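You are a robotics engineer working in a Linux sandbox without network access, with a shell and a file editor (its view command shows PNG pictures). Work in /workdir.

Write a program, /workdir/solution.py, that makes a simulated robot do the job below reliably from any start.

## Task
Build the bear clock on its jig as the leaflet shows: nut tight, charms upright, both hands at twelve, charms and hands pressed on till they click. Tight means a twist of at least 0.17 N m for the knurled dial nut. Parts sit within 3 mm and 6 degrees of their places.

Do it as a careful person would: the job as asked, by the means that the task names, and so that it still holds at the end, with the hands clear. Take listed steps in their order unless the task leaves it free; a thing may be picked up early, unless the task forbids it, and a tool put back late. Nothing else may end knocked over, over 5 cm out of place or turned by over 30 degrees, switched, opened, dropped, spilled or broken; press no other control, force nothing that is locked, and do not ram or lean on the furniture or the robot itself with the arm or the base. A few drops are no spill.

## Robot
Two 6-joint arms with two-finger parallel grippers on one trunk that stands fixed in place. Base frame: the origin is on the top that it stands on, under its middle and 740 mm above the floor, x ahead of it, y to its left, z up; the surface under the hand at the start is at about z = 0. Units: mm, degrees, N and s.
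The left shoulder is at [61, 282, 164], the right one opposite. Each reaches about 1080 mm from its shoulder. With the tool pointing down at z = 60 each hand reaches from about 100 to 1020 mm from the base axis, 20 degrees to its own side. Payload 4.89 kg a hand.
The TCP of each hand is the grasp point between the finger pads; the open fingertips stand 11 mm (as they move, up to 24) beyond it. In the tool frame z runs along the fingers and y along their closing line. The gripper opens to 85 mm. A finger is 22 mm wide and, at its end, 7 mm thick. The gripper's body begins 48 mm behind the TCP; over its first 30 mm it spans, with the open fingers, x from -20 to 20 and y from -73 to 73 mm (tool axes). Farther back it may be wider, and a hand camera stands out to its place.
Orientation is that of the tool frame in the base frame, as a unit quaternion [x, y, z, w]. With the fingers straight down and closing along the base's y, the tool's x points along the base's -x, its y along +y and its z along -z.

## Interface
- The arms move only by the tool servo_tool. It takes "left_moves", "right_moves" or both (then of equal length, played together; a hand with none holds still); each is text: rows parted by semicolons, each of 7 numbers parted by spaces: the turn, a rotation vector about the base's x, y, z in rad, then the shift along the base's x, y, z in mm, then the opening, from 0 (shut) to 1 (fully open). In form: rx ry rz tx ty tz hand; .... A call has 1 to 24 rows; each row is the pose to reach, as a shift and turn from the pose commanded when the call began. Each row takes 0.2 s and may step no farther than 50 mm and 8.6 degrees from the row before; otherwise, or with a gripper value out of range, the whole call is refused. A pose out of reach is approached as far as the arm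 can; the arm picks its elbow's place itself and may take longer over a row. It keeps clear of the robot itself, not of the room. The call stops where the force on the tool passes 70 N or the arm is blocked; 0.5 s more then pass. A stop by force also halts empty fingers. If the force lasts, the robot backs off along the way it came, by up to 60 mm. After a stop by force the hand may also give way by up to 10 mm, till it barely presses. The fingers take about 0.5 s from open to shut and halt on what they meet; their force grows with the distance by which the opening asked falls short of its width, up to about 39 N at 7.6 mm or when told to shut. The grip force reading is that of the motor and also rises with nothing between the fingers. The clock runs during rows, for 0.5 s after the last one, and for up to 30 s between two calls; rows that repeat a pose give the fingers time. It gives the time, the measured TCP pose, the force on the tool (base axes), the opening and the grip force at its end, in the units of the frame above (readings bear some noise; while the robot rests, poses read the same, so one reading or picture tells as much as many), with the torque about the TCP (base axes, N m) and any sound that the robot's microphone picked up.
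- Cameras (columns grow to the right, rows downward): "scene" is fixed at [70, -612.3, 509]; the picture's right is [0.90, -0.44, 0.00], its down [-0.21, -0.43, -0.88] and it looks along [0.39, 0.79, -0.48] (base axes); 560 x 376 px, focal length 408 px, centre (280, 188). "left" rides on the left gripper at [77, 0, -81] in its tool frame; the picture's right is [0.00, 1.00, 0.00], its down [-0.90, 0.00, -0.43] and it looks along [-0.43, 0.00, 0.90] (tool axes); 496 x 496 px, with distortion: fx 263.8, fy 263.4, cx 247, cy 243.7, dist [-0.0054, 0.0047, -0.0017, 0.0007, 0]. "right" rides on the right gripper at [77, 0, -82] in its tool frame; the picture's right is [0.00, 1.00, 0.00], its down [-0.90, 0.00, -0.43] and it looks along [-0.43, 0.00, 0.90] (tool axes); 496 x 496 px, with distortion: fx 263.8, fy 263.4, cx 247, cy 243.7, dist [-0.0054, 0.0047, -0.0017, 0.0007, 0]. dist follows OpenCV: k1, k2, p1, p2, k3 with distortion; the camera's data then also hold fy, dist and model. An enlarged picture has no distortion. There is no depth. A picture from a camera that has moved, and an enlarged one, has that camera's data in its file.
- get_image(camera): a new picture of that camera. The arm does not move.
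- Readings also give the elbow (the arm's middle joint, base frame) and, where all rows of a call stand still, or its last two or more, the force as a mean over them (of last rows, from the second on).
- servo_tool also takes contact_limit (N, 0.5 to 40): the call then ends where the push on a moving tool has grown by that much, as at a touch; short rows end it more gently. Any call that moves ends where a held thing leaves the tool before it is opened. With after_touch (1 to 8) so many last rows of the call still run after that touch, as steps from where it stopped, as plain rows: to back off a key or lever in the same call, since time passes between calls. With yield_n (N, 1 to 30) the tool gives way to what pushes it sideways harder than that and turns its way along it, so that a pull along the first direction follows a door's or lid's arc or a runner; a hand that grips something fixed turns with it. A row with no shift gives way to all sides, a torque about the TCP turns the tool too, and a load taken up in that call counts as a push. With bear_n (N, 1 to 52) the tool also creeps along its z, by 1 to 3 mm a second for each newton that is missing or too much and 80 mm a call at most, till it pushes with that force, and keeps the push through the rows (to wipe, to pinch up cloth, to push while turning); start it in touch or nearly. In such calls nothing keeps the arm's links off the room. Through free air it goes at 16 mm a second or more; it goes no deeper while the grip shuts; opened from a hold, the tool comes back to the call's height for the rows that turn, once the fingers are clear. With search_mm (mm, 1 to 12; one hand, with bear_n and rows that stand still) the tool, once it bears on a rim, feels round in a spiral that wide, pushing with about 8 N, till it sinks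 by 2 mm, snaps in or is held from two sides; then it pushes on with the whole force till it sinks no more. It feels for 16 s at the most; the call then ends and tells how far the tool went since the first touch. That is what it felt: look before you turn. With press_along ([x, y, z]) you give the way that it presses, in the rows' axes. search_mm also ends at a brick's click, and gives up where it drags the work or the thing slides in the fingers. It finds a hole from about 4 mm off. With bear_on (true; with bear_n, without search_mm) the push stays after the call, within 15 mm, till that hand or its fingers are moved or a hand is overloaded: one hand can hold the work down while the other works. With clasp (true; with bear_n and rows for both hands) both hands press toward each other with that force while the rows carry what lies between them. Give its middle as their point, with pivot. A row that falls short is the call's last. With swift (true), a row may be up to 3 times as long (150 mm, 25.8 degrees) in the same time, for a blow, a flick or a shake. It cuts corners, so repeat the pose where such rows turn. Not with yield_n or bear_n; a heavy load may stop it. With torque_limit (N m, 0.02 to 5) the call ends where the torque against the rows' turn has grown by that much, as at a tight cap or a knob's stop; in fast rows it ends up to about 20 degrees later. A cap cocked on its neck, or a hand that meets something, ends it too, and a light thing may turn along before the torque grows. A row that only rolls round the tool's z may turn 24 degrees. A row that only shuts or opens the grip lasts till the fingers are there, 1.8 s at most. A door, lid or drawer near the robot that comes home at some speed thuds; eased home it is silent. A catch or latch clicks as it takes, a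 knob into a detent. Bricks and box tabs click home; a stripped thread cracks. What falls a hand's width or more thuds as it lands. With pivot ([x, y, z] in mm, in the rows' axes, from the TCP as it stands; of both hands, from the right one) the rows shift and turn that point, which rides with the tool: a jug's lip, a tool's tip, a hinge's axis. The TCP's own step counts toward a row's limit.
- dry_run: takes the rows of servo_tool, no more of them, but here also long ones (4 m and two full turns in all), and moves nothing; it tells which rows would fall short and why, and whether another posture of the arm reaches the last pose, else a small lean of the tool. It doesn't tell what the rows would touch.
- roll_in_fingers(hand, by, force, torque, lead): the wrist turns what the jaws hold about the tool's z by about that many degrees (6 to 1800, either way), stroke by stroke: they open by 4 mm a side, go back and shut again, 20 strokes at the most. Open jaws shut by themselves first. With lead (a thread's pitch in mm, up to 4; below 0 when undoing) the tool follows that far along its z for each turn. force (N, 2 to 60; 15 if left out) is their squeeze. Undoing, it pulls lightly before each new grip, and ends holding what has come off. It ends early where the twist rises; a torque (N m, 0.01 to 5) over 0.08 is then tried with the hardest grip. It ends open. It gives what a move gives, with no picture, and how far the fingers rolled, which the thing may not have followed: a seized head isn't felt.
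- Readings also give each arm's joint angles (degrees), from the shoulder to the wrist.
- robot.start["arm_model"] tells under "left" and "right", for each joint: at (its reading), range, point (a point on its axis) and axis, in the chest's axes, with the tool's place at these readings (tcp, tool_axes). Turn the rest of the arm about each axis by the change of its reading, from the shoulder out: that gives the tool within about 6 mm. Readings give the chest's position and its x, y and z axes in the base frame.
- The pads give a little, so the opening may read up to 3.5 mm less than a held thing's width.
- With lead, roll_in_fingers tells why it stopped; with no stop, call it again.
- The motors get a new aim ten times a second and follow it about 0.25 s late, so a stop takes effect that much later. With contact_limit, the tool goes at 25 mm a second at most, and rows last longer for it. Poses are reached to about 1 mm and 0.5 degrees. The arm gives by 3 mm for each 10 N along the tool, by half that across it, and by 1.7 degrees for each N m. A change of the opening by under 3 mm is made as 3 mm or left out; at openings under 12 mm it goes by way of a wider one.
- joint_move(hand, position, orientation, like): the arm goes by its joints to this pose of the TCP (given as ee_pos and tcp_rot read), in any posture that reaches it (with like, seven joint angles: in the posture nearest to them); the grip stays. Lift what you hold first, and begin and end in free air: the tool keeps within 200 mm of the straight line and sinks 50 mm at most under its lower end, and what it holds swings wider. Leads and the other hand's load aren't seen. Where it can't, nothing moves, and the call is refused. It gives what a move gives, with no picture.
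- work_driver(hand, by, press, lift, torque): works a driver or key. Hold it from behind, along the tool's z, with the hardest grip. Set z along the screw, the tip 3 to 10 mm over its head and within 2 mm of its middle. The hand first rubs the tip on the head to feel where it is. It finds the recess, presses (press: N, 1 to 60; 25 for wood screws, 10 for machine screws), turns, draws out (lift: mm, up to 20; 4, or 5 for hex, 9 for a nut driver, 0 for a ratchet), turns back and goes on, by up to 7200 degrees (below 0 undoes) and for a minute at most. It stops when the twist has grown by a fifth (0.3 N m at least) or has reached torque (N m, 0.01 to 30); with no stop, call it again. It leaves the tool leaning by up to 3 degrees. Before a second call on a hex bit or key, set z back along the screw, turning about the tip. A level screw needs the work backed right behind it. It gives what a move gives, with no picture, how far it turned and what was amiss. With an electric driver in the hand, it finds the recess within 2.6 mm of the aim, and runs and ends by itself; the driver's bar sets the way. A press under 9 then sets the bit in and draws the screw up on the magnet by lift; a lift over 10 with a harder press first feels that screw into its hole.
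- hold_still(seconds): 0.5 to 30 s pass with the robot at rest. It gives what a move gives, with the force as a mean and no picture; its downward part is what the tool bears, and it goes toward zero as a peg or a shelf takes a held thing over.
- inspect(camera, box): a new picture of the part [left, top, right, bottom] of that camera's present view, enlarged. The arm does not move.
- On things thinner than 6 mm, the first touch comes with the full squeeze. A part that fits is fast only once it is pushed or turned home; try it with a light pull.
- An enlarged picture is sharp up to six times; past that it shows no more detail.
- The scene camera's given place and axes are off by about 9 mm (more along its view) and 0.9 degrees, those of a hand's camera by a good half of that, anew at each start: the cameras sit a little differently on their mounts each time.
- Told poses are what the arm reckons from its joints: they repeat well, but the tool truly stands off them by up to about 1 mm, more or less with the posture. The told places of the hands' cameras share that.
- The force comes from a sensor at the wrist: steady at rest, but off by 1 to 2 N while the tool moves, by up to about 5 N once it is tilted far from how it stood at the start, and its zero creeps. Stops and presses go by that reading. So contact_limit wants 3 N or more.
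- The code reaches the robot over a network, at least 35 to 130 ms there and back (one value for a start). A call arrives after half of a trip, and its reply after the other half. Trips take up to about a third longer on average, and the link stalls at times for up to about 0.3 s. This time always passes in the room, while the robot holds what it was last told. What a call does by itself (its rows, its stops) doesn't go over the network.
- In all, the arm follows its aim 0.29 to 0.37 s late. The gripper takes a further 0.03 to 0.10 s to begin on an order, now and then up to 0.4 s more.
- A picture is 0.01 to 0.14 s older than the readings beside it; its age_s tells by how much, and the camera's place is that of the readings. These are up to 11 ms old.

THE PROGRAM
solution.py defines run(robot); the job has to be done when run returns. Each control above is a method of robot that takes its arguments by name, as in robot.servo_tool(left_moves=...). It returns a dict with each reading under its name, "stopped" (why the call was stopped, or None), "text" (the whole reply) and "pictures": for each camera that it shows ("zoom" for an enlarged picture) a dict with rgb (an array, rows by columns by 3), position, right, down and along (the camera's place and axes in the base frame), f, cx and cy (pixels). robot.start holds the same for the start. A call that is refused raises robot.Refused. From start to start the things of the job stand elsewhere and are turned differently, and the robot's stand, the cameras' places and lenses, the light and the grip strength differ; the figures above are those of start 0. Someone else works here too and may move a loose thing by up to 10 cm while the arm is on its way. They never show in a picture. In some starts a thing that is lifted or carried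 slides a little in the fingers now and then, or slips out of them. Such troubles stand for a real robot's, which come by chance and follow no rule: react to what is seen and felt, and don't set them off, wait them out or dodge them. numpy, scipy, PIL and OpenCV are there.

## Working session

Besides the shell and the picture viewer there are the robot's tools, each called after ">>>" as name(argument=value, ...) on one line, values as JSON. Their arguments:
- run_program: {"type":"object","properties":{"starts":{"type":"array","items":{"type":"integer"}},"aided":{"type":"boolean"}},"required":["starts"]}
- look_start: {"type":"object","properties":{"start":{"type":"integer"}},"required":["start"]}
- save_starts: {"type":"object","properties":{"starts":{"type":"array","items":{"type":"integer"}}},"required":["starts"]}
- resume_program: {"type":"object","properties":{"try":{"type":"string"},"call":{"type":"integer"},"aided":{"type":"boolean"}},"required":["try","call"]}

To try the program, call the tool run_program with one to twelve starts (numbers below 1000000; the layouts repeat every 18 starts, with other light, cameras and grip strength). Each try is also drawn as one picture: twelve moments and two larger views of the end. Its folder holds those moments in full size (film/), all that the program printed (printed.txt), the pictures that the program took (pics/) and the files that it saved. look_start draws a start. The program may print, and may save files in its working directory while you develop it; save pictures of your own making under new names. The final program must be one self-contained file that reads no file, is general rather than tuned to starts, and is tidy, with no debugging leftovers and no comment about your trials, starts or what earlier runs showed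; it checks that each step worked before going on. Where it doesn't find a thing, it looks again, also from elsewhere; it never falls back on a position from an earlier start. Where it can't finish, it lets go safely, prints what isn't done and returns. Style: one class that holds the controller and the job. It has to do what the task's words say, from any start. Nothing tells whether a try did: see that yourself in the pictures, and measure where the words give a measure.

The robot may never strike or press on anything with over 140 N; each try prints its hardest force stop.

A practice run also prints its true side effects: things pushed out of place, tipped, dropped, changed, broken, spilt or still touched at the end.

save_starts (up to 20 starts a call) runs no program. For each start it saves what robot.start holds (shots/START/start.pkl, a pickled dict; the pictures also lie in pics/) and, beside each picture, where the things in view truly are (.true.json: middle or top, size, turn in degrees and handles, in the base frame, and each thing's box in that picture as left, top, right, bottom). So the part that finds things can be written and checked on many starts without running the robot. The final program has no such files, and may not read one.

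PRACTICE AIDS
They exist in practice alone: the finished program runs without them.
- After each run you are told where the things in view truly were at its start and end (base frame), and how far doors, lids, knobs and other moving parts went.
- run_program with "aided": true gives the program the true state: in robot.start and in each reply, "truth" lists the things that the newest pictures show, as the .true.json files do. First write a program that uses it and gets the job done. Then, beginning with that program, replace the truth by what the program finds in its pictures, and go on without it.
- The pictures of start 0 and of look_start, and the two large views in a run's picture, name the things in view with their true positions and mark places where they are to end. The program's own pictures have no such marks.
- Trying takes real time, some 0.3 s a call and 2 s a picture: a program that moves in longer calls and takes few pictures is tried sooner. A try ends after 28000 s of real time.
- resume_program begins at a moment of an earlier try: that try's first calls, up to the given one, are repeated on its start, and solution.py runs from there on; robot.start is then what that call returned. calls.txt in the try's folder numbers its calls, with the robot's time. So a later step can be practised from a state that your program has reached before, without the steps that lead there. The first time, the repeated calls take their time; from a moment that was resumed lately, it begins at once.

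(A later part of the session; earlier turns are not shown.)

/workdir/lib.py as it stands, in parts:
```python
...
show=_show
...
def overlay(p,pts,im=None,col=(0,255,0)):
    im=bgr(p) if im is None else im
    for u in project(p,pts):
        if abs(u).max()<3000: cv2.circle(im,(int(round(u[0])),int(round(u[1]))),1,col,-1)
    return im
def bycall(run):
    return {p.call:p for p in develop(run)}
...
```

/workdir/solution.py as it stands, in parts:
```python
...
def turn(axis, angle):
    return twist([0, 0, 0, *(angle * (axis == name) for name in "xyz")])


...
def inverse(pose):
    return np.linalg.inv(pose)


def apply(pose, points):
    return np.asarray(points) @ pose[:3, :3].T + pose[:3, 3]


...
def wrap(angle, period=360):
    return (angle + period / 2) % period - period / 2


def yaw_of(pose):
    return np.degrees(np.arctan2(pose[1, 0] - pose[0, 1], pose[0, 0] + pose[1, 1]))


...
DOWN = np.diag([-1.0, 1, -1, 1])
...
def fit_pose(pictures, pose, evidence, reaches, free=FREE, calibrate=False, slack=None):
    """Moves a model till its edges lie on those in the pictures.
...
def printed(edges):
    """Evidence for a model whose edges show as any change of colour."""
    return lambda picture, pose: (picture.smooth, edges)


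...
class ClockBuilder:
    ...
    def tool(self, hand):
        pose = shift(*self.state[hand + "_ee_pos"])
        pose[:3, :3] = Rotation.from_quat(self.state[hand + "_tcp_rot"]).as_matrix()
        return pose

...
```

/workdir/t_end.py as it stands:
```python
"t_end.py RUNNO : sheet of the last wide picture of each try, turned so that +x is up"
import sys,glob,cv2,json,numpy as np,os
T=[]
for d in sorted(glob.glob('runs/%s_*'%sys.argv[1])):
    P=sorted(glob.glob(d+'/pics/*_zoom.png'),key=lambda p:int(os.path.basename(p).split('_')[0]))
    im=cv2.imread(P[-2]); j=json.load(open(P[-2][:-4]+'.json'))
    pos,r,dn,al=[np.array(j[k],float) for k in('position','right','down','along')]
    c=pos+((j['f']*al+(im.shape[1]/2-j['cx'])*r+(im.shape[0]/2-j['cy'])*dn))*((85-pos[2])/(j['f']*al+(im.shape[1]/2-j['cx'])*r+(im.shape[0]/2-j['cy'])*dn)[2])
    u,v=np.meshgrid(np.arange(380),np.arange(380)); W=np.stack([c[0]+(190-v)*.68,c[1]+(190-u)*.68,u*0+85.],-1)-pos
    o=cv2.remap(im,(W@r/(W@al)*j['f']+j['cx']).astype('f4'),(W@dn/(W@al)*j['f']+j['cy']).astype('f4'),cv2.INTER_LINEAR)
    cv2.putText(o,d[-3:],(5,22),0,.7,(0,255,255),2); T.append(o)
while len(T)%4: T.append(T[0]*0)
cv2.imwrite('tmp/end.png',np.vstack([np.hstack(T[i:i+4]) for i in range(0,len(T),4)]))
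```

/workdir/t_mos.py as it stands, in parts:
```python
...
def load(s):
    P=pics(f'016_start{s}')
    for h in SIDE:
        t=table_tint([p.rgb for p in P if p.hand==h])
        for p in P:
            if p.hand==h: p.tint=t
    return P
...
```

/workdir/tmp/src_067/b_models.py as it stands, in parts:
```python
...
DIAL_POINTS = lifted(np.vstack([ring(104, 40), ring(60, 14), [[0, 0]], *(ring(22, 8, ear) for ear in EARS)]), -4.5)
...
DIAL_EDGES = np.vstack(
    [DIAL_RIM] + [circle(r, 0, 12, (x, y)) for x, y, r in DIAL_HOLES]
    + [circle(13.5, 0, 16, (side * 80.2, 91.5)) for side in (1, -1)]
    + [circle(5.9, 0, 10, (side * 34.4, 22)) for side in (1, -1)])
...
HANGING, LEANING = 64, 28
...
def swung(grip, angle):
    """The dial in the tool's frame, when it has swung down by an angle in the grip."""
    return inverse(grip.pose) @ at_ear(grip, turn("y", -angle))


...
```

```bash
cd /workdir; python3 t_end.py 067; ls runs/067_start211; sed -n 200,204p runs/067_start211/calls.txt | cut -c1-260; cat t_slip.py; cat t_heard.py; cmp solution.py tmp/final_067.py && echo same
```

```text
calls.txt
film
film.png
pics
printed.txt
solution.py
200 337.9 s servo_tool
201 338.9 s hold_still
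202 339.0 s inspect
203 340.8 s servo_tool
204 343.9 s servo_tool
from lib import *
for d in sorted(sum([glob.glob(f'/workdir/runs/{r}_start*') for r in sys.argv[1:]],[])):
    R=pickle.load(open(d+'/rec.pkl','rb')); steps=[(int(l.split()[0]),l.split()[3]) for l in open(d+'/log.txt') if '=====' in l]; out=[]
    for i,(n,k,r) in enumerate(R['calls']):
        if isinstance(r,dict):
            s=str(r.get('stopped')); t=r.get('text','')
            st=[b for a,b in steps if a<=i][-1:] 
            if 'left the tool' in s:
                h='left' if 'left hand' in s else 'right'; out.append('%s@%d z%d'%(st[0],i+1,r[h+'_ee_pos'][2]))
            elif 'leant' in t or ('stopped' in s and 'contact' not in s and 'touch' not in s and n=='servo_tool' and not k.get('contact_limit') and not k.get('search_mm')): out.append('!!%s@%d %s'%(st,i+1,s[:70]))
    print(d.split('/')[-1],out)
from lib import *
for d in sorted(glob.glob('runs/'+sys.argv[1]+'*/rec.pkl')):
    R=pickle.load(open(d,'rb')); ev=[(i+1+R['first'],rep['heard']) for i,(n,k,rep) in enumerate(R['calls']) if isinstance(rep,dict) and rep.get('heard')]
    S=[(int(l.split()[0]),l.split('=====')[1].strip()) for l in open(d.replace('rec.pkl','log.txt')) if '=====' in l]+[(9999,'')]
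    odd=[]
    for (a,n),(b,_) in zip(S,S[1:]):
        h=[(c,t) for c,t in ev if a<c<=b]
        if [t for _,t in h]!=['snap']*(n.split()[0] not in('movement','dial','nut')): odd.append((n,a,h))
    txt=' '.join(str(h) for _,h in ev)
    print(d.split('/')[1],'net',txt.count('snap')-txt.count('pop'),*odd)
same
```

View /workdir/tmp/end.png

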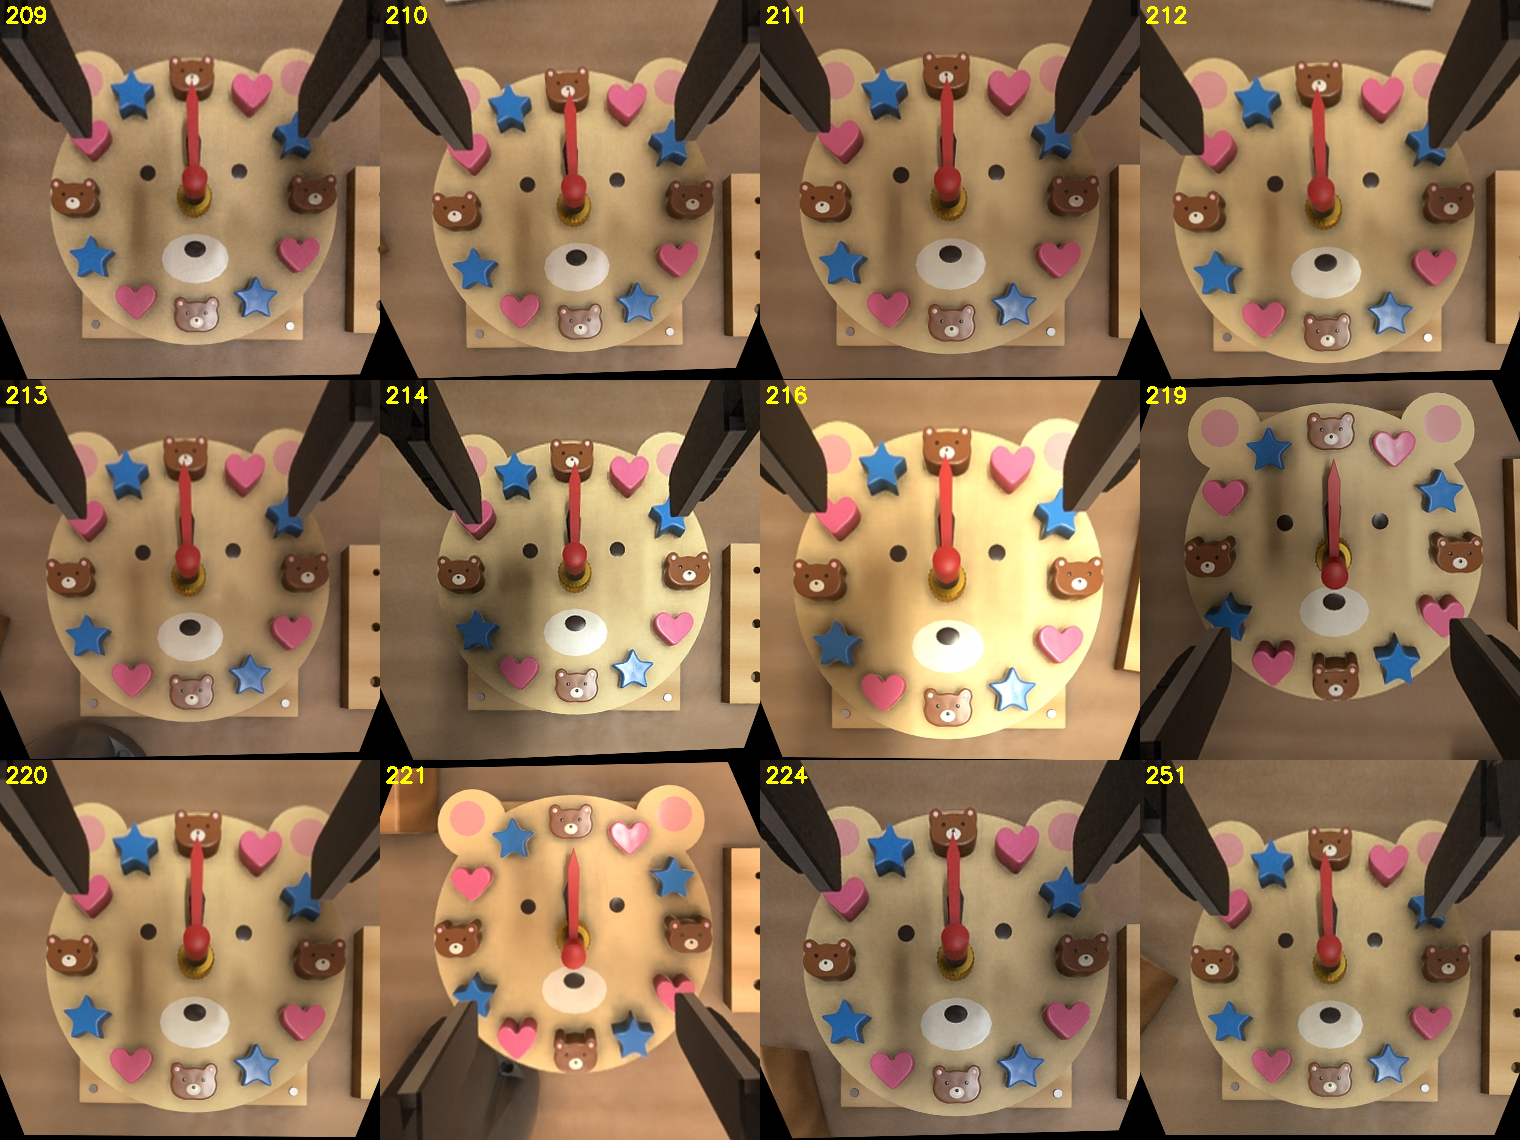

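```bash
cd /workdir && python3 t_slip.py 066 | cut -c1-260; echo; python3 t_heard.py 066 | cut -c1-260; echo; for d in runs/066_*; do echo $d $(grep rolled $d/log.txt | tail -1 | cut -c1-170); done; grep -n "^NUT_TORQUE" solution.py; cmp solution.py runs/067_start251/solution.py && echo "solution.py is the file that ran"
```

```text
066_start198 ['hour@676 z118']
066_start199 ['nut@169 z77']
066_start200 ['nut@228 z82']
066_start202 []
066_start203 []
066_start204 []
066_start205 []
066_start206 ["!!['dial']@126 stopped in row 14 (left hand): the arm was blocked; the commanded pose", "!!['dial']@127 None", "!!['dial']@128 None"]
066_start207 ['movement@77 z105']
066_start208 ['minute@785 z130']
066_start215 []
066_start233 []

066_start198 net 14
066_start199 net 14
066_start200 net 14
066_start202 net 14
066_start203 net 14
066_start204 net 14
066_start205 net 14
066_start206 net 14
066_start207 net 14
066_start208 net 14
066_start215 net 14
066_start233 net 14

runs/066_start198 205 472.1 rolled [304.5 259.5 97.9] 39.0 the twist at the wrist rose to the torque asked for
runs/066_start199 257 553.8 rolled [305. 259. 98.9] 8.0 the twist at the wrist rose to the torque asked for
runs/066_start200 308 650.1 rolled [304. 359.6 98.5] 9.0 the twist at the wrist rose to the torque asked for
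runs/066_start202 232 496.5 rolled [305.5 359. 99.5] 9.0 the twist at the wrist rose to the torque asked for
runs/066_start203 284 608.5 rolled [256.6 310.2 97.9] 8.0 the twist at the wrist rose to the torque asked for
runs/066_start204 212 485.3 rolled [255.2 809.6 97.7] 14.0 the twist at the wrist rose to the torque asked for
runs/066_start205 206 475.8 rolled [255.3 710.5 97. ] 66.0 the twist at the wrist rose to the torque asked for
runs/066_start206 243 556.0 rolled [304.8 358.6 98.8] 26.0 the twist at the wrist rose to the torque asked for
runs/066_start207 221 484.5 rolled [305.6 359.4 97.8] 9.0 the twist at the wrist rose to the torque asked for
runs/066_start208 224 502.1 rolled [306.2 360.5 98.4] 9.0 the twist at the wrist rose to the torque asked for
runs/066_start215 232 523.8 rolled [304.5 358.1 98.3] 10.0 the twist at the wrist rose to the torque asked for
runs/066_start233 233 509.1 rolled [305.2 360.8 97.7] 31.0 the twist at the wrist rose to the torque asked for
solution.py is the file that ran
```

```bash
cd /workdir && awk '$1>=95 && $1<=200' runs/066_start206/log.txt | cut -c1-200; python3 - <<'E'
import pickle
R=pickle.load(open('/workdir/runs/066_start206/rec.pkl','rb'))
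for i in range(122,132):
    n,k,r=R['calls'][i-1]
    print('---',i,n,{a:(b if not isinstance(b,str) else len(b.split(';'))) for a,b in k.items()})
    if isinstance(r,dict):
        print(r.get('stopped'),r.get('left_ee_pos'),r.get('left_ft_force'),r.get('left_joint angles'),r.get('left_elbow'))
        print([l for l in r['text'].splitlines() if 'lean' in l or 'block' in l])
E
grep -n "^NUT_TORQUE\|NUT_TORQUE" solution.py | head -3
```

```text
  98  152.3 base 0.64 (305.3 357.5 0.5 yaw -89.9 tilt 0.1)
  99  152.3 seated movement 0.7 (-0.2 0.1 0.3 yaw -0.1 tilt 0.0)
  99  152.3 ===== dial
 107  170.8 spindle 0.58 (0.5 0.4 1.1 yaw -0.4 tilt 0.0)
 113  179.5 dial again 0.88 (275.2 613.4 52.1 yaw -83.5 tilt 19.9)
 113  179.5 dial grip left True 0.4 (-78.8 89.8 11.2 yaw 131.2 tilt 0.0) seat turned 0
 118  184.8 dial standoff 0.99 (275.5 613.6 51.7 yaw -83.5 tilt 19.9)
 120  188.1 down [ 0.41 -0.08 -0.1 ] False
 121  190.1 shut 54.1 54.0
 125  197.8 dial held 0.29 (221.4 563.8 261.0 yaw -85.7 tilt 43.1) (-10.3 6.0 45.2 yaw -1.6 tilt 21.4)
 126  201.7 MOVE FAILED left stopped in row 14 (left hand): the arm was blocked; the commanded pose is now the measured one 64.53 4.68 2.9, -579.0, 558.0]
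 128  205.7 MOVE FAILED left None 6.92 0.65 .9
 138  225.9 dial again 0.06 (201.5 539.7 30.5 yaw 0.3 tilt 2.8)
 138  225.9 dial [np.float64(1.55), np.float64(1.48), np.float64(1.39)] (279.3 579.9 51.9 yaw -76.4 tilt 21.5)
 138  225.9 dial grip left True 0.4 (-78.8 89.8 11.2 yaw 131.2 tilt 0.0) seat turned 0
 143  233.6 dial standoff 1.0 (279.9 580.0 51.8 yaw -76.4 tilt 21.5)
 145  236.7 down [ 0.15 -0.13  0.01] False
 146  238.8 shut 54.1 54.0
 150  246.5 dial held 0.98 (232.3 525.1 259.6 yaw -78.2 tilt 41.7) (-7.8 5.4 42.7 yaw -1.2 tilt 22.2)
 154  258.6 dial held 0.99 (285.3 343.6 112.4 yaw -91.9 tilt 27.6) (-2.2 -1.9 -0.9 yaw -1.7 tilt 0.2)
 158  263.7 dial held 0.96 (303.8 356.4 114.5 yaw -90.3 tilt 24.6) (0.3 -0.4 -0.9 yaw -0.0 tilt 0.2)
 162  268.0 dial held 0.96 (302.8 355.8 114.8 yaw -90.1 tilt 24.8) (-0.4 -0.2 -0.5 yaw 0.0 tilt 0.3)
 167  277.7 dial held 0.98 (304.2 358.3 82.0 yaw -91.1 tilt 5.9) (-0.8 -0.8 0.6 yaw -0.7 tilt 0.4)
 171  284.1 dial held 0.93 (305.4 357.6 72.1 yaw -90.4 tilt 0.2) (-0.3 -0.7 0.1 yaw -0.3 tilt 0.1)
 179  295.8 dial again 0.85 (305.1 357.6 72.1 yaw -90.4 tilt 0.3)
 185  303.3 ===== nut
 191  314.4 examined nut [476.44  84.87  10.79] 2 0.69 ('(475.8 81.2 0.5 yaw 10.1 tilt 0.0)', np.float64(0.5))
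 191  314.4 grip left True cost 4.93 dir -60 pitch 0.0 own 3.4
 196  320.6 standoff 0.56 (476.0 81.3 0.0 yaw 11.3 tilt 0.0) [0.2 0.1 0. ]
 198  323.8 down [ 0.43 -0.23 -0.08] False
 199  325.1 shut 24.8 24.69
--- 122 servo_tool {'left_moves': 22}
None [286.2, 631.4, 300.1] [-0.1, -0.2, -2.7] [-68.5, -29.9, 0.0, 118.5, 88.4, 90.3, -20.3] [-11.1, 219.9, 531.9]
[]
--- 123 servo_tool {'left_moves': 3}
None [286.1, 631.2, 350.1] [0.1, 0.6, -2.7] [-69.0, -29.7, 0.0, 111.2, 81.8, 89.7, -20.8] [-9.0, 221.1, 533.1]
[]
--- 124 hold_still {'seconds': 0.5}
None [286.3, 631.1, 349.6] [0.1, -0.3, -2.3] [-69.0, -29.7, 0.0, 111.2, 81.8, 89.7, -20.8] [-9.0, 221.1, 533.1]
[]
--- 125 inspect {'camera': 1, 'box': [0, 0, 496, 496]}
None None None None None
[]
--- 126 servo_tool {'left_moves': 15}
stopped in row 14 (left hand): the arm was blocked; the commanded pose is now the measured one [337.5, 412.5, 356.9] [7.7, 3.4, 5.9] [-24.5, -34.9, 0.0, 112.8, 80.2, 92.8, 13.2] [-159.0, 312.9, 513.0]
['the left upper arm leant on something, up to 81 N', 'stopped in row 14 (left hand): the arm was blocked; the commanded pose is now the measured one']
--- 127 servo_tool {'left_moves': 4}
None [334.6, 497.1, 344.6] [13.6, 10.0, 11.5] [-43.5, -34.2, 0.0, 114.1, 81.1, 90.2, 1.1] [-108.0, 250.2, 515.9]
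['the left upper arm leant on something, up to 56 N']
--- 128 servo_tool {'left_moves': 8}
None [282.8, 628.8, 343.6] [-0.2, -0.7, -3.0] [-68.8, -29.9, 0.0, 112.0, 81.8, 90.4, -21.0] [-10.0, 219.9, 531.9]
['the left upper arm leant on something, up to 22 N']
--- 129 servo_tool {'left_moves': 22, 'contact_limit': 4}
None [282.1, 628.8, 256.1] [-0.1, -1.0, -2.2] [-68.9, -30.3, 0.0, 125.1, 94.4, 90.4, -21.2] [-10.9, 217.0, 531.0]
[]
--- 130 servo_tool {'left_moves': 22, 'contact_limit': 4}
stopped in row 14 (left hand): the force on the tool changed by as much as was asked; the commanded pose now lies on the row's line, as far along as the tool got [283.7, 628.5, 207.6] [0.2, -0.1, -2.2] [-68.5, -28.7, 0.0, 131.4, 102.2, 90.5, -20.8] [-8.1, 227.0, 537.0]
[]
--- 131 servo_tool {'left_moves': 2}
None [283.7, 628.6, 207.7] [0.3, 0.1, -0.5] [-68.5, -28.7, 0.0, 131.4, 102.2, 90.5, -20.8] [-8.2, 228.0, 537.0]
[]
394:THREAD, NUT_TORQUE = 5.7, 0.25
2074:                                 force=15, torque=NUT_TORQUE, lead=1 - 2 * tight)
```

```bash
cd /workdir && cat > t_lean.py <<'E'
import pickle,glob,sys
for d in sorted(glob.glob('runs/0[4-6]*_*')):
    try: R=pickle.load(open(d+'/rec.pkl','rb'))
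    except Exception: continue
    for i,(n,k,r) in enumerate(R['calls'],1):
        if isinstance(r,dict) and 'leant' in r.get('text',''):
            h='left' if 'the left' in [l for l in r['text'].splitlines() if 'leant' in l][0] else 'right'
            print(d,i+R.get('first',0),[l for l in r['text'].splitlines() if 'leant' in l],r[h+'_ee_pos'],r[h+'_joint angles'],r[h+'_ft_force'])
print('n',len(glob.glob('runs/0[4-6]*_*/rec.pkl')))
E
python3 t_lean.py | cut -c1-260; ls runs/066_start206/film runs/066_start206/pics | head -60; sed -n 85,152p src/i_dial.py
```

```text
runs/040_start98 140 ['the left upper arm leant on something, up to 8 N'] [255.9, 536.9, 254.9] [-66.6, -45.7, 0.0, 130.4, 84.4, 90.2, -35.5] [0.9, 1.3, -0.7]
runs/040_start98 143 ['the left upper arm leant on something, up to 70 N'] [225.3, 274.6, 384.8] [3.5, -43.2, 0.0, 110.5, 68.1, 89.7, 45.5] [-0.5, 0.3, 1.6]
runs/050_start109 519 ['the right forearm leant on something, up to 72 N'] [540.8, 163.3, 37.3] [24.6, 51.5, 0.0, 101.2, 193.0, 35.7, 135.6] [0.5, 0.1, -1.7]
runs/066_start206 126 ['the left upper arm leant on something, up to 81 N'] [337.5, 412.5, 356.9] [-24.5, -34.9, 0.0, 112.8, 80.2, 92.8, 13.2] [7.7, 3.4, 5.9]
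runs/066_start206 127 ['the left upper arm leant on something, up to 56 N'] [334.6, 497.1, 344.6] [-43.5, -34.2, 0.0, 114.1, 81.1, 90.2, 1.1] [13.6, 10.0, 11.5]
runs/066_start206 128 ['the left upper arm leant on something, up to 22 N'] [282.8, 628.8, 343.6] [-68.8, -29.9, 0.0, 112.0, 81.8, 90.4, -21.0] [-0.2, -0.7, -3.0]
n 133
runs/066_start206/film:
00_0s.png
01_38s.png
02_91s.png
03_131s.png
04_190s.png
05_275s.png
06_564s.png
07_776s.png
08_958s.png
09_1125s.png
10_1388s.png
11_1568s.png

runs/066_start206/pics:
000_left.json
000_left.png
000_right.json
000_right.png
000_scene.json
000_scene.png
005_zoom.json
005_zoom.png
008_zoom.json
008_zoom.png
012_zoom.json
012_zoom.png
016_zoom.json
016_zoom.png
020_zoom.json
020_zoom.png
023_zoom.json
023_zoom.png
027_zoom.json
027_zoom.png
031_zoom.json
031_zoom.png
034_zoom.json
034_zoom.png
038_zoom.json
038_zoom.png
041_zoom.json
041_zoom.png
045_zoom.json
045_zoom.png
049_zoom.json
049_zoom.png
056_zoom.json
056_zoom.png
060_zoom.json
060_zoom.png
064_zoom.json
064_zoom.png
068_zoom.json
068_zoom.png
071_zoom.json
071_zoom.png
075_zoom.json
075_zoom.png
079_zoom.json
        picture = self.photograph(hand, apply(self.tool(hand), [40, 0, 0]), 900)
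        tool = self.tool(hand)
        fits = [fit_pose([picture], tool @ turn("y", droop) @ turn("z", yaw) @ held, printed(DIAL_EDGES),
                         [6, 4, 3, 2, 1, 0.7]) for droop in range(-18, 19, 2) for yaw in (0, -4, 4)]
        pose, agreement, _ = max(fits, key=lambda found: found[1])
        self.note("dial held", agreement, _show(pose), _show(inverse(tool @ held) @ pose))  #dev
        return inverse(tool) @ pose if agreement > 0.4 else held

    def carry_dial(self, hand, grip, seat):
        """Carries the lifted dial to above the spindle. Returns how it is held, or None if it does not get there."""
        held = self.measure_dial(hand, swung(grip, HANGING * grip.hinged))
        self.load[hand] = spheres_at(apply(held, DIAL_POINTS), 7.1)
        if grip.hinged:
            over, down, *way = laying_way(grip, seat, apart(held, swung(grip, 0))[1])
            there, held = self.travel(hand, over, pace=0.5), swung(grip, LEANING)
            if there and self.follow(hand, line_between(over, down, 12, 6) + way, contact_limit=10):
                there = False
                self.slide(hand, over, step=8)
        else:
            there = self.travel(hand, shift(z=70) @ seat @ inverse(held), pace=0.5)
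        return held if there and self.holding(hand) else None

    def lower_dial(self, hand, grip, seat, held):
        """Threads the dial over the spindle and on to the boss, measuring it on the way. Tells whether it is down."""
        def tool_at(height):
            return seat @ at_ear(grip, shift(-0.0013 * height ** 2 * grip.hinged, 0, height)) @ inverse(level)

        top = 92 if grip.hinged else 48
        for heights in ([top], [top], np.arange(top, 20, -3), np.arange(20, -1, -2)):
            held = self.measure_dial(hand, held)
            swing = np.degrees(np.arcsin((self.tool(hand) @ held @ grip.ear)[2, 0])) * grip.hinged
            level = held @ at_ear(grip, turn("y", swing))
            astray = apart(self.tool(hand), tool_at(heights[0]))[0] > (45 if heights[0] == top else 12)
            if astray or not self.holding(hand):
                return False
            self.slide(hand, tool_at(heights[0]), step=6, rest=1)
            self.follow(hand, [tool_at(height) for height in [*heights, heights[-1]]], contact_limit=8)
            held = level @ at_ear(grip, turn("y", -grip.hinged * heights[-1] / 3.8))
        for radius in (1.0, 2.0, 3.0, None):
            proud = (self.tool(hand) @ self.measure_dial(hand, held))[2, 3] - DIAL_TOP
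            if radius is None or not 2.5 < proud < 10:
                return proud < 2.5
            self.note("WIGGLE", radius)  #dev
            self.follow(hand, [seat @ planar(x, y, 0, radius * (-1) ** (step // 3)) @ inverse(level)
                               for step, (x, y) in enumerate(ring(radius, 18))] + [tool_at(0)] * 2)

    def seat_dial(self, hand, grip, seat, way_up):
        """Puts the lifted dial on the movement and lets go; if it does not get there, puts it back."""
        held = self.carry_dial(hand, grip, seat)
        above = self.tool(hand)
        if held is not None:
            self.dial = seat
            for _ in range(3):
                if self.lower_dial(hand, grip, seat, held) or not self.holding(hand):
                    break
                self.note("DIAL RETRY")  #dev
                self.slide(hand, above, step=6)
            else:
                self.lower_till_borne(hand)
        elif self.holding(hand) and self.travel(hand, way_up[-1], pace=0.5):
            self.note("DIAL PUT BACK")  #dev
            self.failed_grips.append(seat @ grip.pose)
            self.follow(hand, way_up[::-1], contact_limit=10)
        else:
            self.dial = planar(*(self.tool(hand) @ inverse(grip.pose))[:2, 3], 30, 0)
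            self.lower_till_borne(hand)
        self.let_go(hand, 16)
        self.slide(hand, self.tool(hand) @ shift(z=-STANDOFF - 10), step=10)
```

```bash
cd /workdir && python3 - <<'E'
from PIL import Image
import glob
fs=[f for f in sorted(glob.glob('runs/066_start206/pics/*_zoom.png')) if 112<=int(f.split('/')[-1][:3])<=151]
print(fs)
sel=[f for f in fs if int(f.split('/')[-1][:3]) in (118,125,150)]+['runs/066_start206/film/04_190s.png']
W=Image.new('RGB',(520*len(sel),520))
for i,f in enumerate(sel):
    im=Image.open(f).convert('RGB'); im.thumbnail((520,520)); W.paste(im,(520*i,0))
W.save('tmp/lean.png')
E
grep -n "def clearance" -B2 -A40 src/d_motion.py; grep -n "def travel" -A32 src/d_motion.py; sed -n 181,225p src/d_motion.py; grep -h "dial held" runs/0[56]*/log.txt | awk '$5<0.6' | cut -c1-150
```

```text
['runs/066_start206/pics/120_zoom.png', 'runs/066_start206/pics/121_zoom.png', 'runs/066_start206/pics/127_zoom.png', 'runs/066_start206/pics/131_zoom.png', 'runs/066_start206/pics/134_zoom.png', 'runs/066_start206/pics/138_zoom.png', 'runs/066_start206/pics/143_zoom.png', 'runs/066_start206/pics/151_zoom.png']
66-        return np.concatenate([links, apply_each(tools, local[:, :3])], 1), np.r_[LINKS[:, 5], local[:, 3]]
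67-
68:    def clearance(self, hand, joints, bodies, opening=None, load=None, other=PARKED):
69-        """For each row of joint angles, how far the arm stays from the bodies, itself and the other arm."""
70-        joints = np.reshape(joints, (-1, 6))
71-        result = np.full(len(joints), -np.inf)
72-        out = (UPPER_ARM * np.sin(np.radians(joints[:, 1])) + FOREARM * np.sin(np.radians(joints[:, 1:3].sum(1)))
73-               + WRIST * np.cos(np.radians(joints[:, 1:3].sum(1) - joints[:, 3])))
74-        valid = ((joints >= JOINT_LOW) & (joints <= JOINT_HIGH)).all(1) & (out > 60)
75-        if not valid.any():
76-            return result
77-        centres, radii = self.spheres(hand, joints[valid], self.width(hand) if opening is None else opening,
78-                                      self.load[hand] if load is None else load)
79-        gaps = [(distance_to(body, centres[:, WRIST_ON:]) - radii[WRIST_ON:]).min(1) - PEDESTAL_MARGIN
80-                for body in PEDESTALS]
81-        gaps += [distance_to(body, centres[:, 0]) - HEEL_RADIUS for body in self.room["mounted"]]
82-        gaps.append((centres[:, :TOOL_ON, 2] - radii[:TOOL_ON]).min(1) - ARM_FLOOR)
83-        for body in bodies:
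84-            within = np.inf if body.half[2] > 20 or len(self.load[hand]) > 30 else 260
85-            near = distance_to(body, centres[:, len(LINKS) - 1]) < within
86-            gaps.append(np.full(len(centres), np.inf))
87-            gaps[-1][near] = (distance_to(body, centres[near]) - radii).min(1, initial=np.inf)
88-        link = np.r_[LINKS[:, 6], np.full(len(radii) - len(LINKS), 4)]
89-        inner, outer = link <= 1, (link >= 2) & (radii > 7)
90-        pairs = (np.linalg.norm(centres[:, inner, None] - centres[:, None, outer], axis=3)
91-                 - radii[inner, None] - radii[outer])
92-        gaps.append(pairs[:, link[outer] - link[inner, None] >= 2].min(1) - SELF_MARGIN)
93-        others, other_radii = self.spheres(OTHER[hand], other, self.width(OTHER[hand]), self.load[OTHER[hand]])
94-        mine, theirs = radii > 7, other_radii > 7
95-        pairs = np.linalg.norm(centres[:, mine, None] - others[0, theirs], axis=3)
96-        gaps.append((pairs - radii[mine, None] - other_radii[theirs]).min((1, 2)) - SELF_MARGIN)
97-        result[valid] = np.min(gaps, 0)
98-        return result
99-
100-    def route(self, hand, goal, ignore=()):
101-        """Postures from the present one to the goal, with clear joint-space lines between them."""
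102-        start, bodies, other = self.joints(hand), self.obstacles(ignore), self.joints(OTHER[hand])
103-        ends = self.clearance(hand, [start, goal], bodies, other=other)
104-        known = {}
105-
106-        def clear(a, b):
107-            key = a.tobytes() + b.tobytes()
108-            if key not in known:
205:    def travel(self, hand, goal, ignore=(), pace=1.0):
206-        """Takes the tool to a pose, with the other arm parked, and tells whether it got there."""
207-        self.park(OTHER[hand])
208-        self.active = hand
209-        return self.move_joints(hand, joints_for(hand, goal)[0], ignore, pace)
210-
211-    def retreat(self, hand, distance=60.0, ignore=()):
212-        """Backs the tool off, straight up or along its own axis, whichever keeps it clearer."""
213-        now, bodies = self.tool(hand), self.obstacles(ignore)
214-        goals = [shift(z=distance) @ now, now @ shift(z=-distance),
215-                 shift(z=distance / 2) @ now, now @ shift(z=-distance / 2)]
216-        gaps = self.clearance(hand, joints_for(hand, goals), bodies)
217-        self.slide(hand, goals[np.argmax(np.minimum(gaps, 5))], step=20)
218-
219-    # ------------------------------------------------------------------------ looking
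220-
221-    def photograph(self, hand, target, span):
222-        """A picture from the hand's camera, enlarged to a span (mm) round the target."""
223-        if not self.at_rest:
224-            self.command("hold_still", seconds=0.5)
225-        focal, centre = self.lens[hand]
226-        seen = apply(inverse(self.tool(hand) @ self.mount[hand] @ self.mount_error[hand]), target)
227-        half = int(np.clip(span / 2 / seen[2] * focal, 42, PICTURE / 2))
228-        left, top = np.clip(seen[:2] / seen[2] * focal + centre, half, PICTURE - half).astype(int) - half
229-        box = [int(left), int(top), int(left + 2 * half), int(top + 2 * half)]
230-        shown = self.command("inspect", camera=hand, box=box)["pictures"]["zoom"]
231-        picture = Record(hand=hand, rgb=np.asarray(shown["rgb"]), told=camera_pose(shown), focal=shown["f"],
232-                         centre=np.array([shown["cx"], shown["cy"]]) - 0.5, tool=self.tool(hand),
233-                         opening=self.width(hand), joints={name: self.joints(name) for name in SIDE}, fields={})
234-        if hand not in self.tint or span > 500:
235-            self.overviews[hand].append(picture.rgb)
236-            self.tint[hand] = table_tint(self.overviews[hand])
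237-        picture.camera = picture.told @ self.mount_error[hand]
    def move_joints(self, hand, goal, ignore=(), pace=1.0):
        """Takes a clear way to a posture and tells whether the arm got there."""
        path = self.route(hand, goal, ignore)
        if path is None:
            self.note("no route", hand, goal)  #dev
            return False
        poses, self.trail[hand] = [], (path[-2::-1] + self.trail[hand])[:20]
        for a, b in zip(path, path[1:]):
            leg = list(arm_at(hand, np.linspace(a, b, steps_between(hand, a, b, 44 * pace, 7.6 * pace) + 1)[1:])[0])
            poses += leg + leg[-1:]
        start, stopped = self.tool(hand), self.follow(hand, poses)
        distance, angle = apart(self.tool(hand), poses[-1])
        if stopped or distance > 4 or angle > 2: self.note("MOVE FAILED", hand, stopped, distance, angle, self.state["text"][-400:])  #dev
        if stopped and ("blocked" in stopped or "force" in stopped):
            passed = int(np.argmin([np.dot(apart(self.tool(hand), pose), (1, 6)) for pose in poses]))
            self.follow(hand, [start, *poses][passed::-1][:4])
        return not stopped and distance < 4 and angle < 2

    def park(self, hand):
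        if np.abs(self.joints(hand) - PARKED).max() > 3 and not self.move_joints(hand, PARKED):
            self.retreat(hand)
            if not self.move_joints(hand, PARKED):
                raise RuntimeError("the %s arm finds no way out of the work area" % hand)

    def travel(self, hand, goal, ignore=(), pace=1.0):
        """Takes the tool to a pose, with the other arm parked, and tells whether it got there."""
        self.park(OTHER[hand])
        self.active = hand
        return self.move_joints(hand, joints_for(hand, goal)[0], ignore, pace)

    def retreat(self, hand, distance=60.0, ignore=()):
        """Backs the tool off, straight up or along its own axis, whichever keeps it clearer."""
        now, bodies = self.tool(hand), self.obstacles(ignore)
        goals = [shift(z=distance) @ now, now @ shift(z=-distance),
                 shift(z=distance / 2) @ now, now @ shift(z=-distance / 2)]
        gaps = self.clearance(hand, joints_for(hand, goals), bodies)
        self.slide(hand, goals[np.argmax(np.minimum(gaps, 5))], step=20)

    # ------------------------------------------------------------------------ looking

    def photograph(self, hand, target, span):
        """A picture from the hand's camera, enlarged to a span (mm) round the target."""
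        if not self.at_rest:
            self.command("hold_still", seconds=0.5)
        focal, centre = self.lens[hand]
 110  174.0 dial held 0.29 (245.8 603.5 109.3 yaw -78.2 tilt 17.9) (2.0 1.5 -41.8 yaw 0.2 tilt 17.9)
 125  203.7 dial held 0.26 (318.6 1047.5 108.9 yaw -79.5 tilt 17.8) (3.3 0.9 -41.6 yaw 0.6 tilt 17.9)
 125  197.8 dial held 0.29 (221.4 563.8 261.0 yaw -85.7 tilt 43.1) (-10.3 6.0 45.2 yaw -1.6 tilt 21.4)
```

View /workdir/tmp/lean.png

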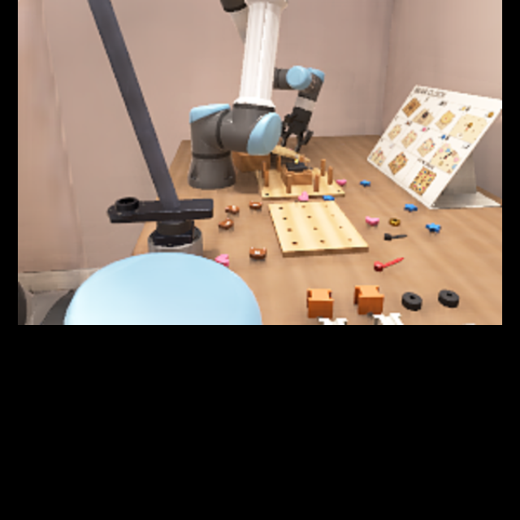

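```bash
cd /workdir && grep -n "def bycall" -A14 lib.py; grep -n "def offline" -A14 lib.py; grep -n "HANGING" src/*.py; grep -n "def swung" -A6 src/*.py; grep -n "def at_ear" -A5 src/*.py; grep -n "def laying_way" -A22 src/*.py; sed -n 60,86p src/i_dial.py; for f in runs/0[3-6]*/log.txt; do awk -v f=$f '/dial grip/{g=$6; first=1} /dial held/&&first{first=0; print f,g,$0}' $f; done | awk '{n=NF; print $1,$2,$3,$7,$(n-4),$(n)}' | sort -k6 -n -r | head -40
```

```text
39:def bycall(run):
40-    return {p.call:p for p in develop(run)}
41-def drawfit(p,kind,T,im=None,col=(0,255,0)):
42-    m=KINDS[kind]; return overlay(p,apply(T,np.vstack([contour_edges(p,s,T)[:,:3] for s in [m]+m.details]+[m.front[:,:3]])),im,col)
43-def dev1(p):
44-    p.colours=colours(p.rgb,p.tint); p.smooth=cv2.GaussianBlur(p.rgb.astype(np.float32),(0,0),0.8); p.robot=robot_mask(p); p.fields={}; return p
20:def offline(start):
21-    b=ClockBuilder(Fake(start)); b.note=lambda *a:print(*a); return b
22-def truth(s):
23-    T={}
24-    for f in glob.glob(f'/workdir/shots/{s%18}/pics/*.true.json'):
25-        for t in json.load(open(f))['things']: T[(t['name'],tuple(t['centre']))]=t
26-    return list(T.values())
27-def develop(run,tints=None):
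28-    R=rec(run); P=pics(run,R)
29-    tints={h:table_tint([R['start']['pictures'][h]['rgb']]+[p.rgb for p in P if p.hand==h][:8]) for h in SIDE}
30-    for p in P:
31-        if not hasattr(p,'joints'): p.joints={p.hand:joints_for(p.hand,p.tool)[0],OTHER[p.hand]:PARKED}
32-        p.colours=colours(p.rgb,getattr(p,'tint',tints[p.hand])); p.smooth=cv2.GaussianBlur(p.rgb.astype(np.float32),(0,0),0.8); p.robot=robot_mask(p); p.fields={}
33-    return P
34-def overlay(p,pts,im=None,col=(0,255,0)):
src/b_models.py:189:HANGING, LEANING = 64, 28
src/b_models.py:190:RAISING = [apply(turn("y", -angle), [224, 0, 0]) - [224, 0, 0] for angle in range(4, HANGING + 9, 4)]
src/b_models.py:221:def laying_way(grip, seat, swing=HANGING):
src/i_dial.py:58:            hanging = apply(swung(grip, HANGING), DIAL_POINTS)
src/i_dial.py:95:        held = self.measure_dial(hand, swung(grip, HANGING * grip.hinged))
src/b_models.py:212:def swung(grip, angle):
src/b_models.py-213-    """The dial in the tool's frame, when it has swung down by an angle in the grip."""
src/b_models.py-214-    return inverse(grip.pose) @ at_ear(grip, turn("y", -angle))
src/b_models.py-215-
src/b_models.py-216-
src/b_models.py-217-def spheres_at(points, radius):
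src/b_models.py-218-    return np.c_[points, np.full(len(points), radius)]
src/b_models.py:207:def at_ear(grip, change):
src/b_models.py-208-    """A change that is given in the frame of the gripped ear, as one of the dial."""
src/b_models.py-209-    return grip.ear @ change @ inverse(grip.ear)
src/b_models.py-210-
src/b_models.py-211-
src/b_models.py-212-def swung(grip, angle):
src/b_models.py:221:def laying_way(grip, seat, swing=HANGING):
src/b_models.py-222-    """Tool poses that bring the gripped dial to above its seat. One that hangs is leant on the far posts."""
src/b_models.py-223-    steps = [shift(z=80)]
src/b_models.py-224-    if grip.hinged:
src/b_models.py-225-        steps = [shift(*apply(turn("y", -angle), [215.5 - angle / 3.65, 0, 4.5]) - [217.4, 0, 5.6])
src/b_models.py-226-                 for angle in np.linspace(swing, LEANING, 14)]
src/b_models.py-227-        steps = [shift(*apply(turn("y", -swing), [out, 0, 14])) @ steps[0] for out in (75, 0)] + steps
src/b_models.py-228-    return [seat @ at_ear(grip, step) @ grip.pose for step in steps]
src/b_models.py-229-
src/b_models.py-230-
src/b_models.py-231-def jig_solids(pose):
src/b_models.py-232-    return ([solid(pose, 112, 112, 0, BOARD_TOP), solid(pose, 40, 40, 0, NEST_FLOOR - 0.5)]
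src/b_models.py-233-            + [solid(pose @ shift(x, y), 11.5, 11.5, 0, 52) for x, y in rectangle(25, 25)]
src/b_models.py-234-            + [column(pose @ shift(x, y), 7.5, 0, POST_TOP) for x, y in POSTS])
src/b_models.py-235-
src/b_models.py-236-
src/b_models.py-237-def dial_solids(pose):
src/b_models.py-238-    return [column(pose, 108, -9, 0)] + [column(pose @ shift(x, y), 27, -9, 0) for x, y in EARS]
src/b_models.py-239-
src/b_models.py-240-
src/b_models.py-241-def leaflet_solids(pose):
src/b_models.py-242-    """The leaning sheet and its stand, from the middle of the sheet's foot."""
src/b_models.py-243-    return [solid(pose @ turn("x", -27) @ shift(y=40), 215, 45, -20, 302), solid(pose @ shift(y=160), 215, 40, 0, 265)]
                    and self.reachable(hand, [tool, *up[::3]], EAR_WIDTH, bodies)
                    and self.reachable(hand, [*down[::2], goal @ grip.pose], 70, round_seat)
                    and (not grip.hinged or self.reachable(hand, up[-7:], EAR_WIDTH, [], 0.7, spheres_at(hanging, 24))
                         and self.reachable(hand, down[:2], EAR_WIDTH, [], -5, spheres_at(hanging, 8)))):
                self.note("dial grip", hand, grip.hinged, grip.drag, _show(grip.pose @ DOWN), "seat turned", round(yaw_of(inverse(seat) @ goal)))  #dev
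                yield goal, grip, hand

    def take_dial(self, hand, grip):
        """From the stand-off, checks that the dial is still there and lifts it. Returns its way up, if it is held."""
        picture = self.photograph(hand, self.dial[:3, 3], 900)
        pose, agreement, _ = fit_pose([picture], self.dial, printed(DIAL_EDGES), [4, 3, 2, 1],
                                      slack=[3, 3, 1, 0.3, 0.3, 3])
        self.note("dial standoff", agreement, _show(pose))  #dev
        if agreement < 0.4:
            return None
        self.dial = planar(*pose[:2, 3], 9, yaw_of(pose)) if pose[2, 3] < 11.5 and tilt_of(pose) < 1.5 else pose
        if not self.close_on(hand, self.dial @ grip.pose, EAR_WIDTH):
            return None
        way = [self.tool(hand), *self.lifting_way(grip, self.tool(hand))]
        self.follow(hand, way[1:])
        self.room["dial"] = []
        return way if self.holding(hand) else None

    def measure_dial(self, hand, held):
        """How the dial sits in the fingers; as it was thought to, if the picture does not tell."""
        picture = self.photograph(hand, apply(self.tool(hand), [40, 0, 0]), 900)
        tool = self.tool(hand)
runs/059_start170/log.txt True 125 0.98 46.7 23.8)
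runs/066_start206/log.txt True 150 0.98 42.7 22.2)
runs/066_start206/log.txt True 125 0.29 45.2 21.4)
runs/043_start117/log.txt False 121 0.28 -41.9 18.2)
runs/066_start204/log.txt False 125 0.26 -41.6 17.9)
runs/050_start117/log.txt False 110 0.29 -41.8 17.9)
runs/037_start74/log.txt False 177 0.97 -26.9 13.0)
runs/043_start111/log.txt True 109 0.94 25.1 12.8)
runs/061_start188/log.txt True 120 0.98 24.1 12.2)
runs/040_start89/log.txt False 151 0.98 -25.1 12.1)
runs/042_start44/log.txt True 124 0.98 23.3 11.5)
runs/055_start111/log.txt True 257 0.9 22.4 11.1)
runs/030_start65/log.txt False 133 0.99 -19.9 9.7)
runs/049_start135/log.txt False 118 0.98 -20.0 9.4)
runs/048_start134/log.txt True 123 0.98 -18.2 9.3)
runs/066_start200/log.txt False 177 0.97 -19.1 9.2)
runs/050_start120/log.txt False 112 1.0 -19.7 9.1)
runs/040_start99/log.txt False 138 0.97 -17.9 8.7)
runs/031_start73/log.txt False 110 0.95 -17.9 8.7)
runs/066_start215/log.txt False 147 0.98 -18.2 8.5)
runs/031_start69/log.txt False 124 0.98 -18.0 8.4)
runs/042_start26/log.txt True 123 0.32 15.8 8.2)
runs/030_start69/log.txt False 138 0.98 -17.0 8.0)
runs/050_start118/log.txt False 119 1.0 -15.8 7.8)
runs/040_start75/log.txt False 166 1.0 -17.8 7.7)
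runs/066_start205/log.txt False 115 0.98 -14.9 7.6)
runs/057_start156/log.txt False 122 1.0 -15.2 7.1)
runs/049_start113/log.txt False 141 0.97 -15.2 7.1)
runs/050_start110/log.txt False 174 0.97 -14.7 7.0)
runs/061_start194/log.txt False 117 0.98 -14.7 6.9)
runs/043_start118/log.txt False 121 0.99 -14.9 6.9)
runs/048_start108/log.txt False 120 0.97 -13.0 6.2)
runs/043_start120/log.txt False 112 0.99 -13.8 6.2)
runs/030_start61/log.txt False 117 0.98 -13.5 6.2)
runs/042_start39/log.txt True 113 0.31 14.0 6.1)
runs/042_start21/log.txt True 122 0.33 13.2 6.0)
runs/040_start87/log.txt False 146 0.98 -12.5 5.9)
runs/049_start129/log.txt True 112 0.94 -10.7 5.7)
runs/061_start191/log.txt False 108 0.98 -11.5 5.6)
runs/055_start130/log.txt False 170 0.99 -12.4 5.6)
```

```bash
cd /workdir && sed -n 186,214p src/b_models.py; cat > t_droop.py <<'E'
from lib import *
def go(run,call):
    P=bycall(run); p=P[call]; L=open(f'runs/{run}/log.txt').read().splitlines()
    g=[l for l in L if 'dial grip' in l and int(l.split()[0])<call][-1]; print(run,g)
    xyz=np.array([float(x) for x in g.split('(')[1].split()[:3]]); hinged=g.split()[5]=='True'
    grip=min((q for q in DIAL_GRIPS if q.hinged==hinged),key=lambda q:np.linalg.norm(q.pose[:3,3]-xyz)+abs(wrap(yaw_of(q.pose@DOWN)-float(g.split('yaw')[1].split()[0]),360)))
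    held=swung(grip,HANGING*hinged); tool=p.tool; t=time.time()
    fits=[(d,y)+fit_pose([p],tool@turn('y',d)@turn('z',y)@held,printed(DIAL_EDGES),[6,4,3,2,1,0.7])[:2] for d in range(-66,67,2) for y in (0,-4,4)]
    fits.sort(key=lambda f:-f[3])
    print('  %.1fs'%(time.time()-t))
    for d,y,pose,a in fits[:3]: print('  ',d,y,round(a,2),show(pose),show(inverse(tool@held)@pose))
    print('   ok seeds',sorted({f[0] for f in fits if f[3]>0.8}))
    return Image.fromarray(overlay(p,apply(fits[0][2],DIAL_POINTS))).resize((500,500))
from PIL import Image
ims=[go(*a) for a in (('066_start206',125),('066_start206',150),('066_start204',125),('050_start117',110))]
W=Image.new('RGB',(1000,1000))
for i,im in enumerate(ims): W.paste(im,(500*(i%2),500*(i//2)))
W.save('tmp/lean.png')
E
./job.sh >/dev/null; python3 t_droop.py; cp tmp/final_067.py solution.py
```

```text
CLICKING = CHARMS + POINTERS

# A dial that swings in the grip: how steeply it hangs, and at last leans on the posts; its ear's way up from lying.
HANGING, LEANING = 64, 28
RAISING = [apply(turn("y", -angle), [224, 0, 0]) - [224, 0, 0] for angle in range(4, HANGING + 9, 4)]


def ear_grips():
    """Ways to grip the dial across an ear, the best first.

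    In a deep grip the rim rests on the edges of the fingers. A dial that lies flat allows only a
    shallow grip, in which it swings as on a hinge; drag is the share by which its far rim then
    follows the ear while that is raised.
    """
    return [Record(ear=ear, hinged=bite < 5, drag=drag, opening=70 if bite < 5 else 80,
                   pose=ear @ turn("y", pitch) @ shift(outward) @ turn("z", flip) @ DOWN
                   @ shift(z=bite - fingertip(EAR_WIDTH)))
            for pitch, outward, bite in ((25, 2.1, 13.5), (12, 0.1, 13.0), (0, -1.4, 12.0), (0, 3.6, 4.3))
            for drag in ((0, 0.4) if bite < 5 else (0,)) for flip in (0, 180) for ear in EAR_POSES]


def at_ear(grip, change):
    """A change that is given in the frame of the gripped ear, as one of the dial."""
    return grip.ear @ change @ inverse(grip.ear)


def swung(grip, angle):
    """The dial in the tool's frame, when it has swung down by an angle in the grip."""
    return inverse(grip.pose) @ at_ear(grip, turn("y", -angle))
066_start206  113  179.5 dial grip left True 0.4 (-78.8 89.8 11.2 yaw 131.2 tilt 0.0) seat turned 0Traceback (most recent call last):
  File "/workdir/t_droop.py", line 15, in <module>
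    ims=[go(*a) for a in (('066_start206',125),('066_start206',150),('066_start204',125),('050_start117',110))]
         ~~^^^^
  File "/workdir/t_droop.py", line 6, in go
    grip=min((q for q in DIAL_GRIPS if q.hinged==hinged),key=lambda q:np.linalg.norm(q.pose[:3,3]-xyz)+abs(wrap(yaw_of(q.pose@DOWN)-float(g.split('yaw')[1].split()[0]),360)))
                         ^^^^^^^^^^
NameError: name 'DIAL_GRIPS' is not defined. Did you mean: 'DIAL_RIM'?
```

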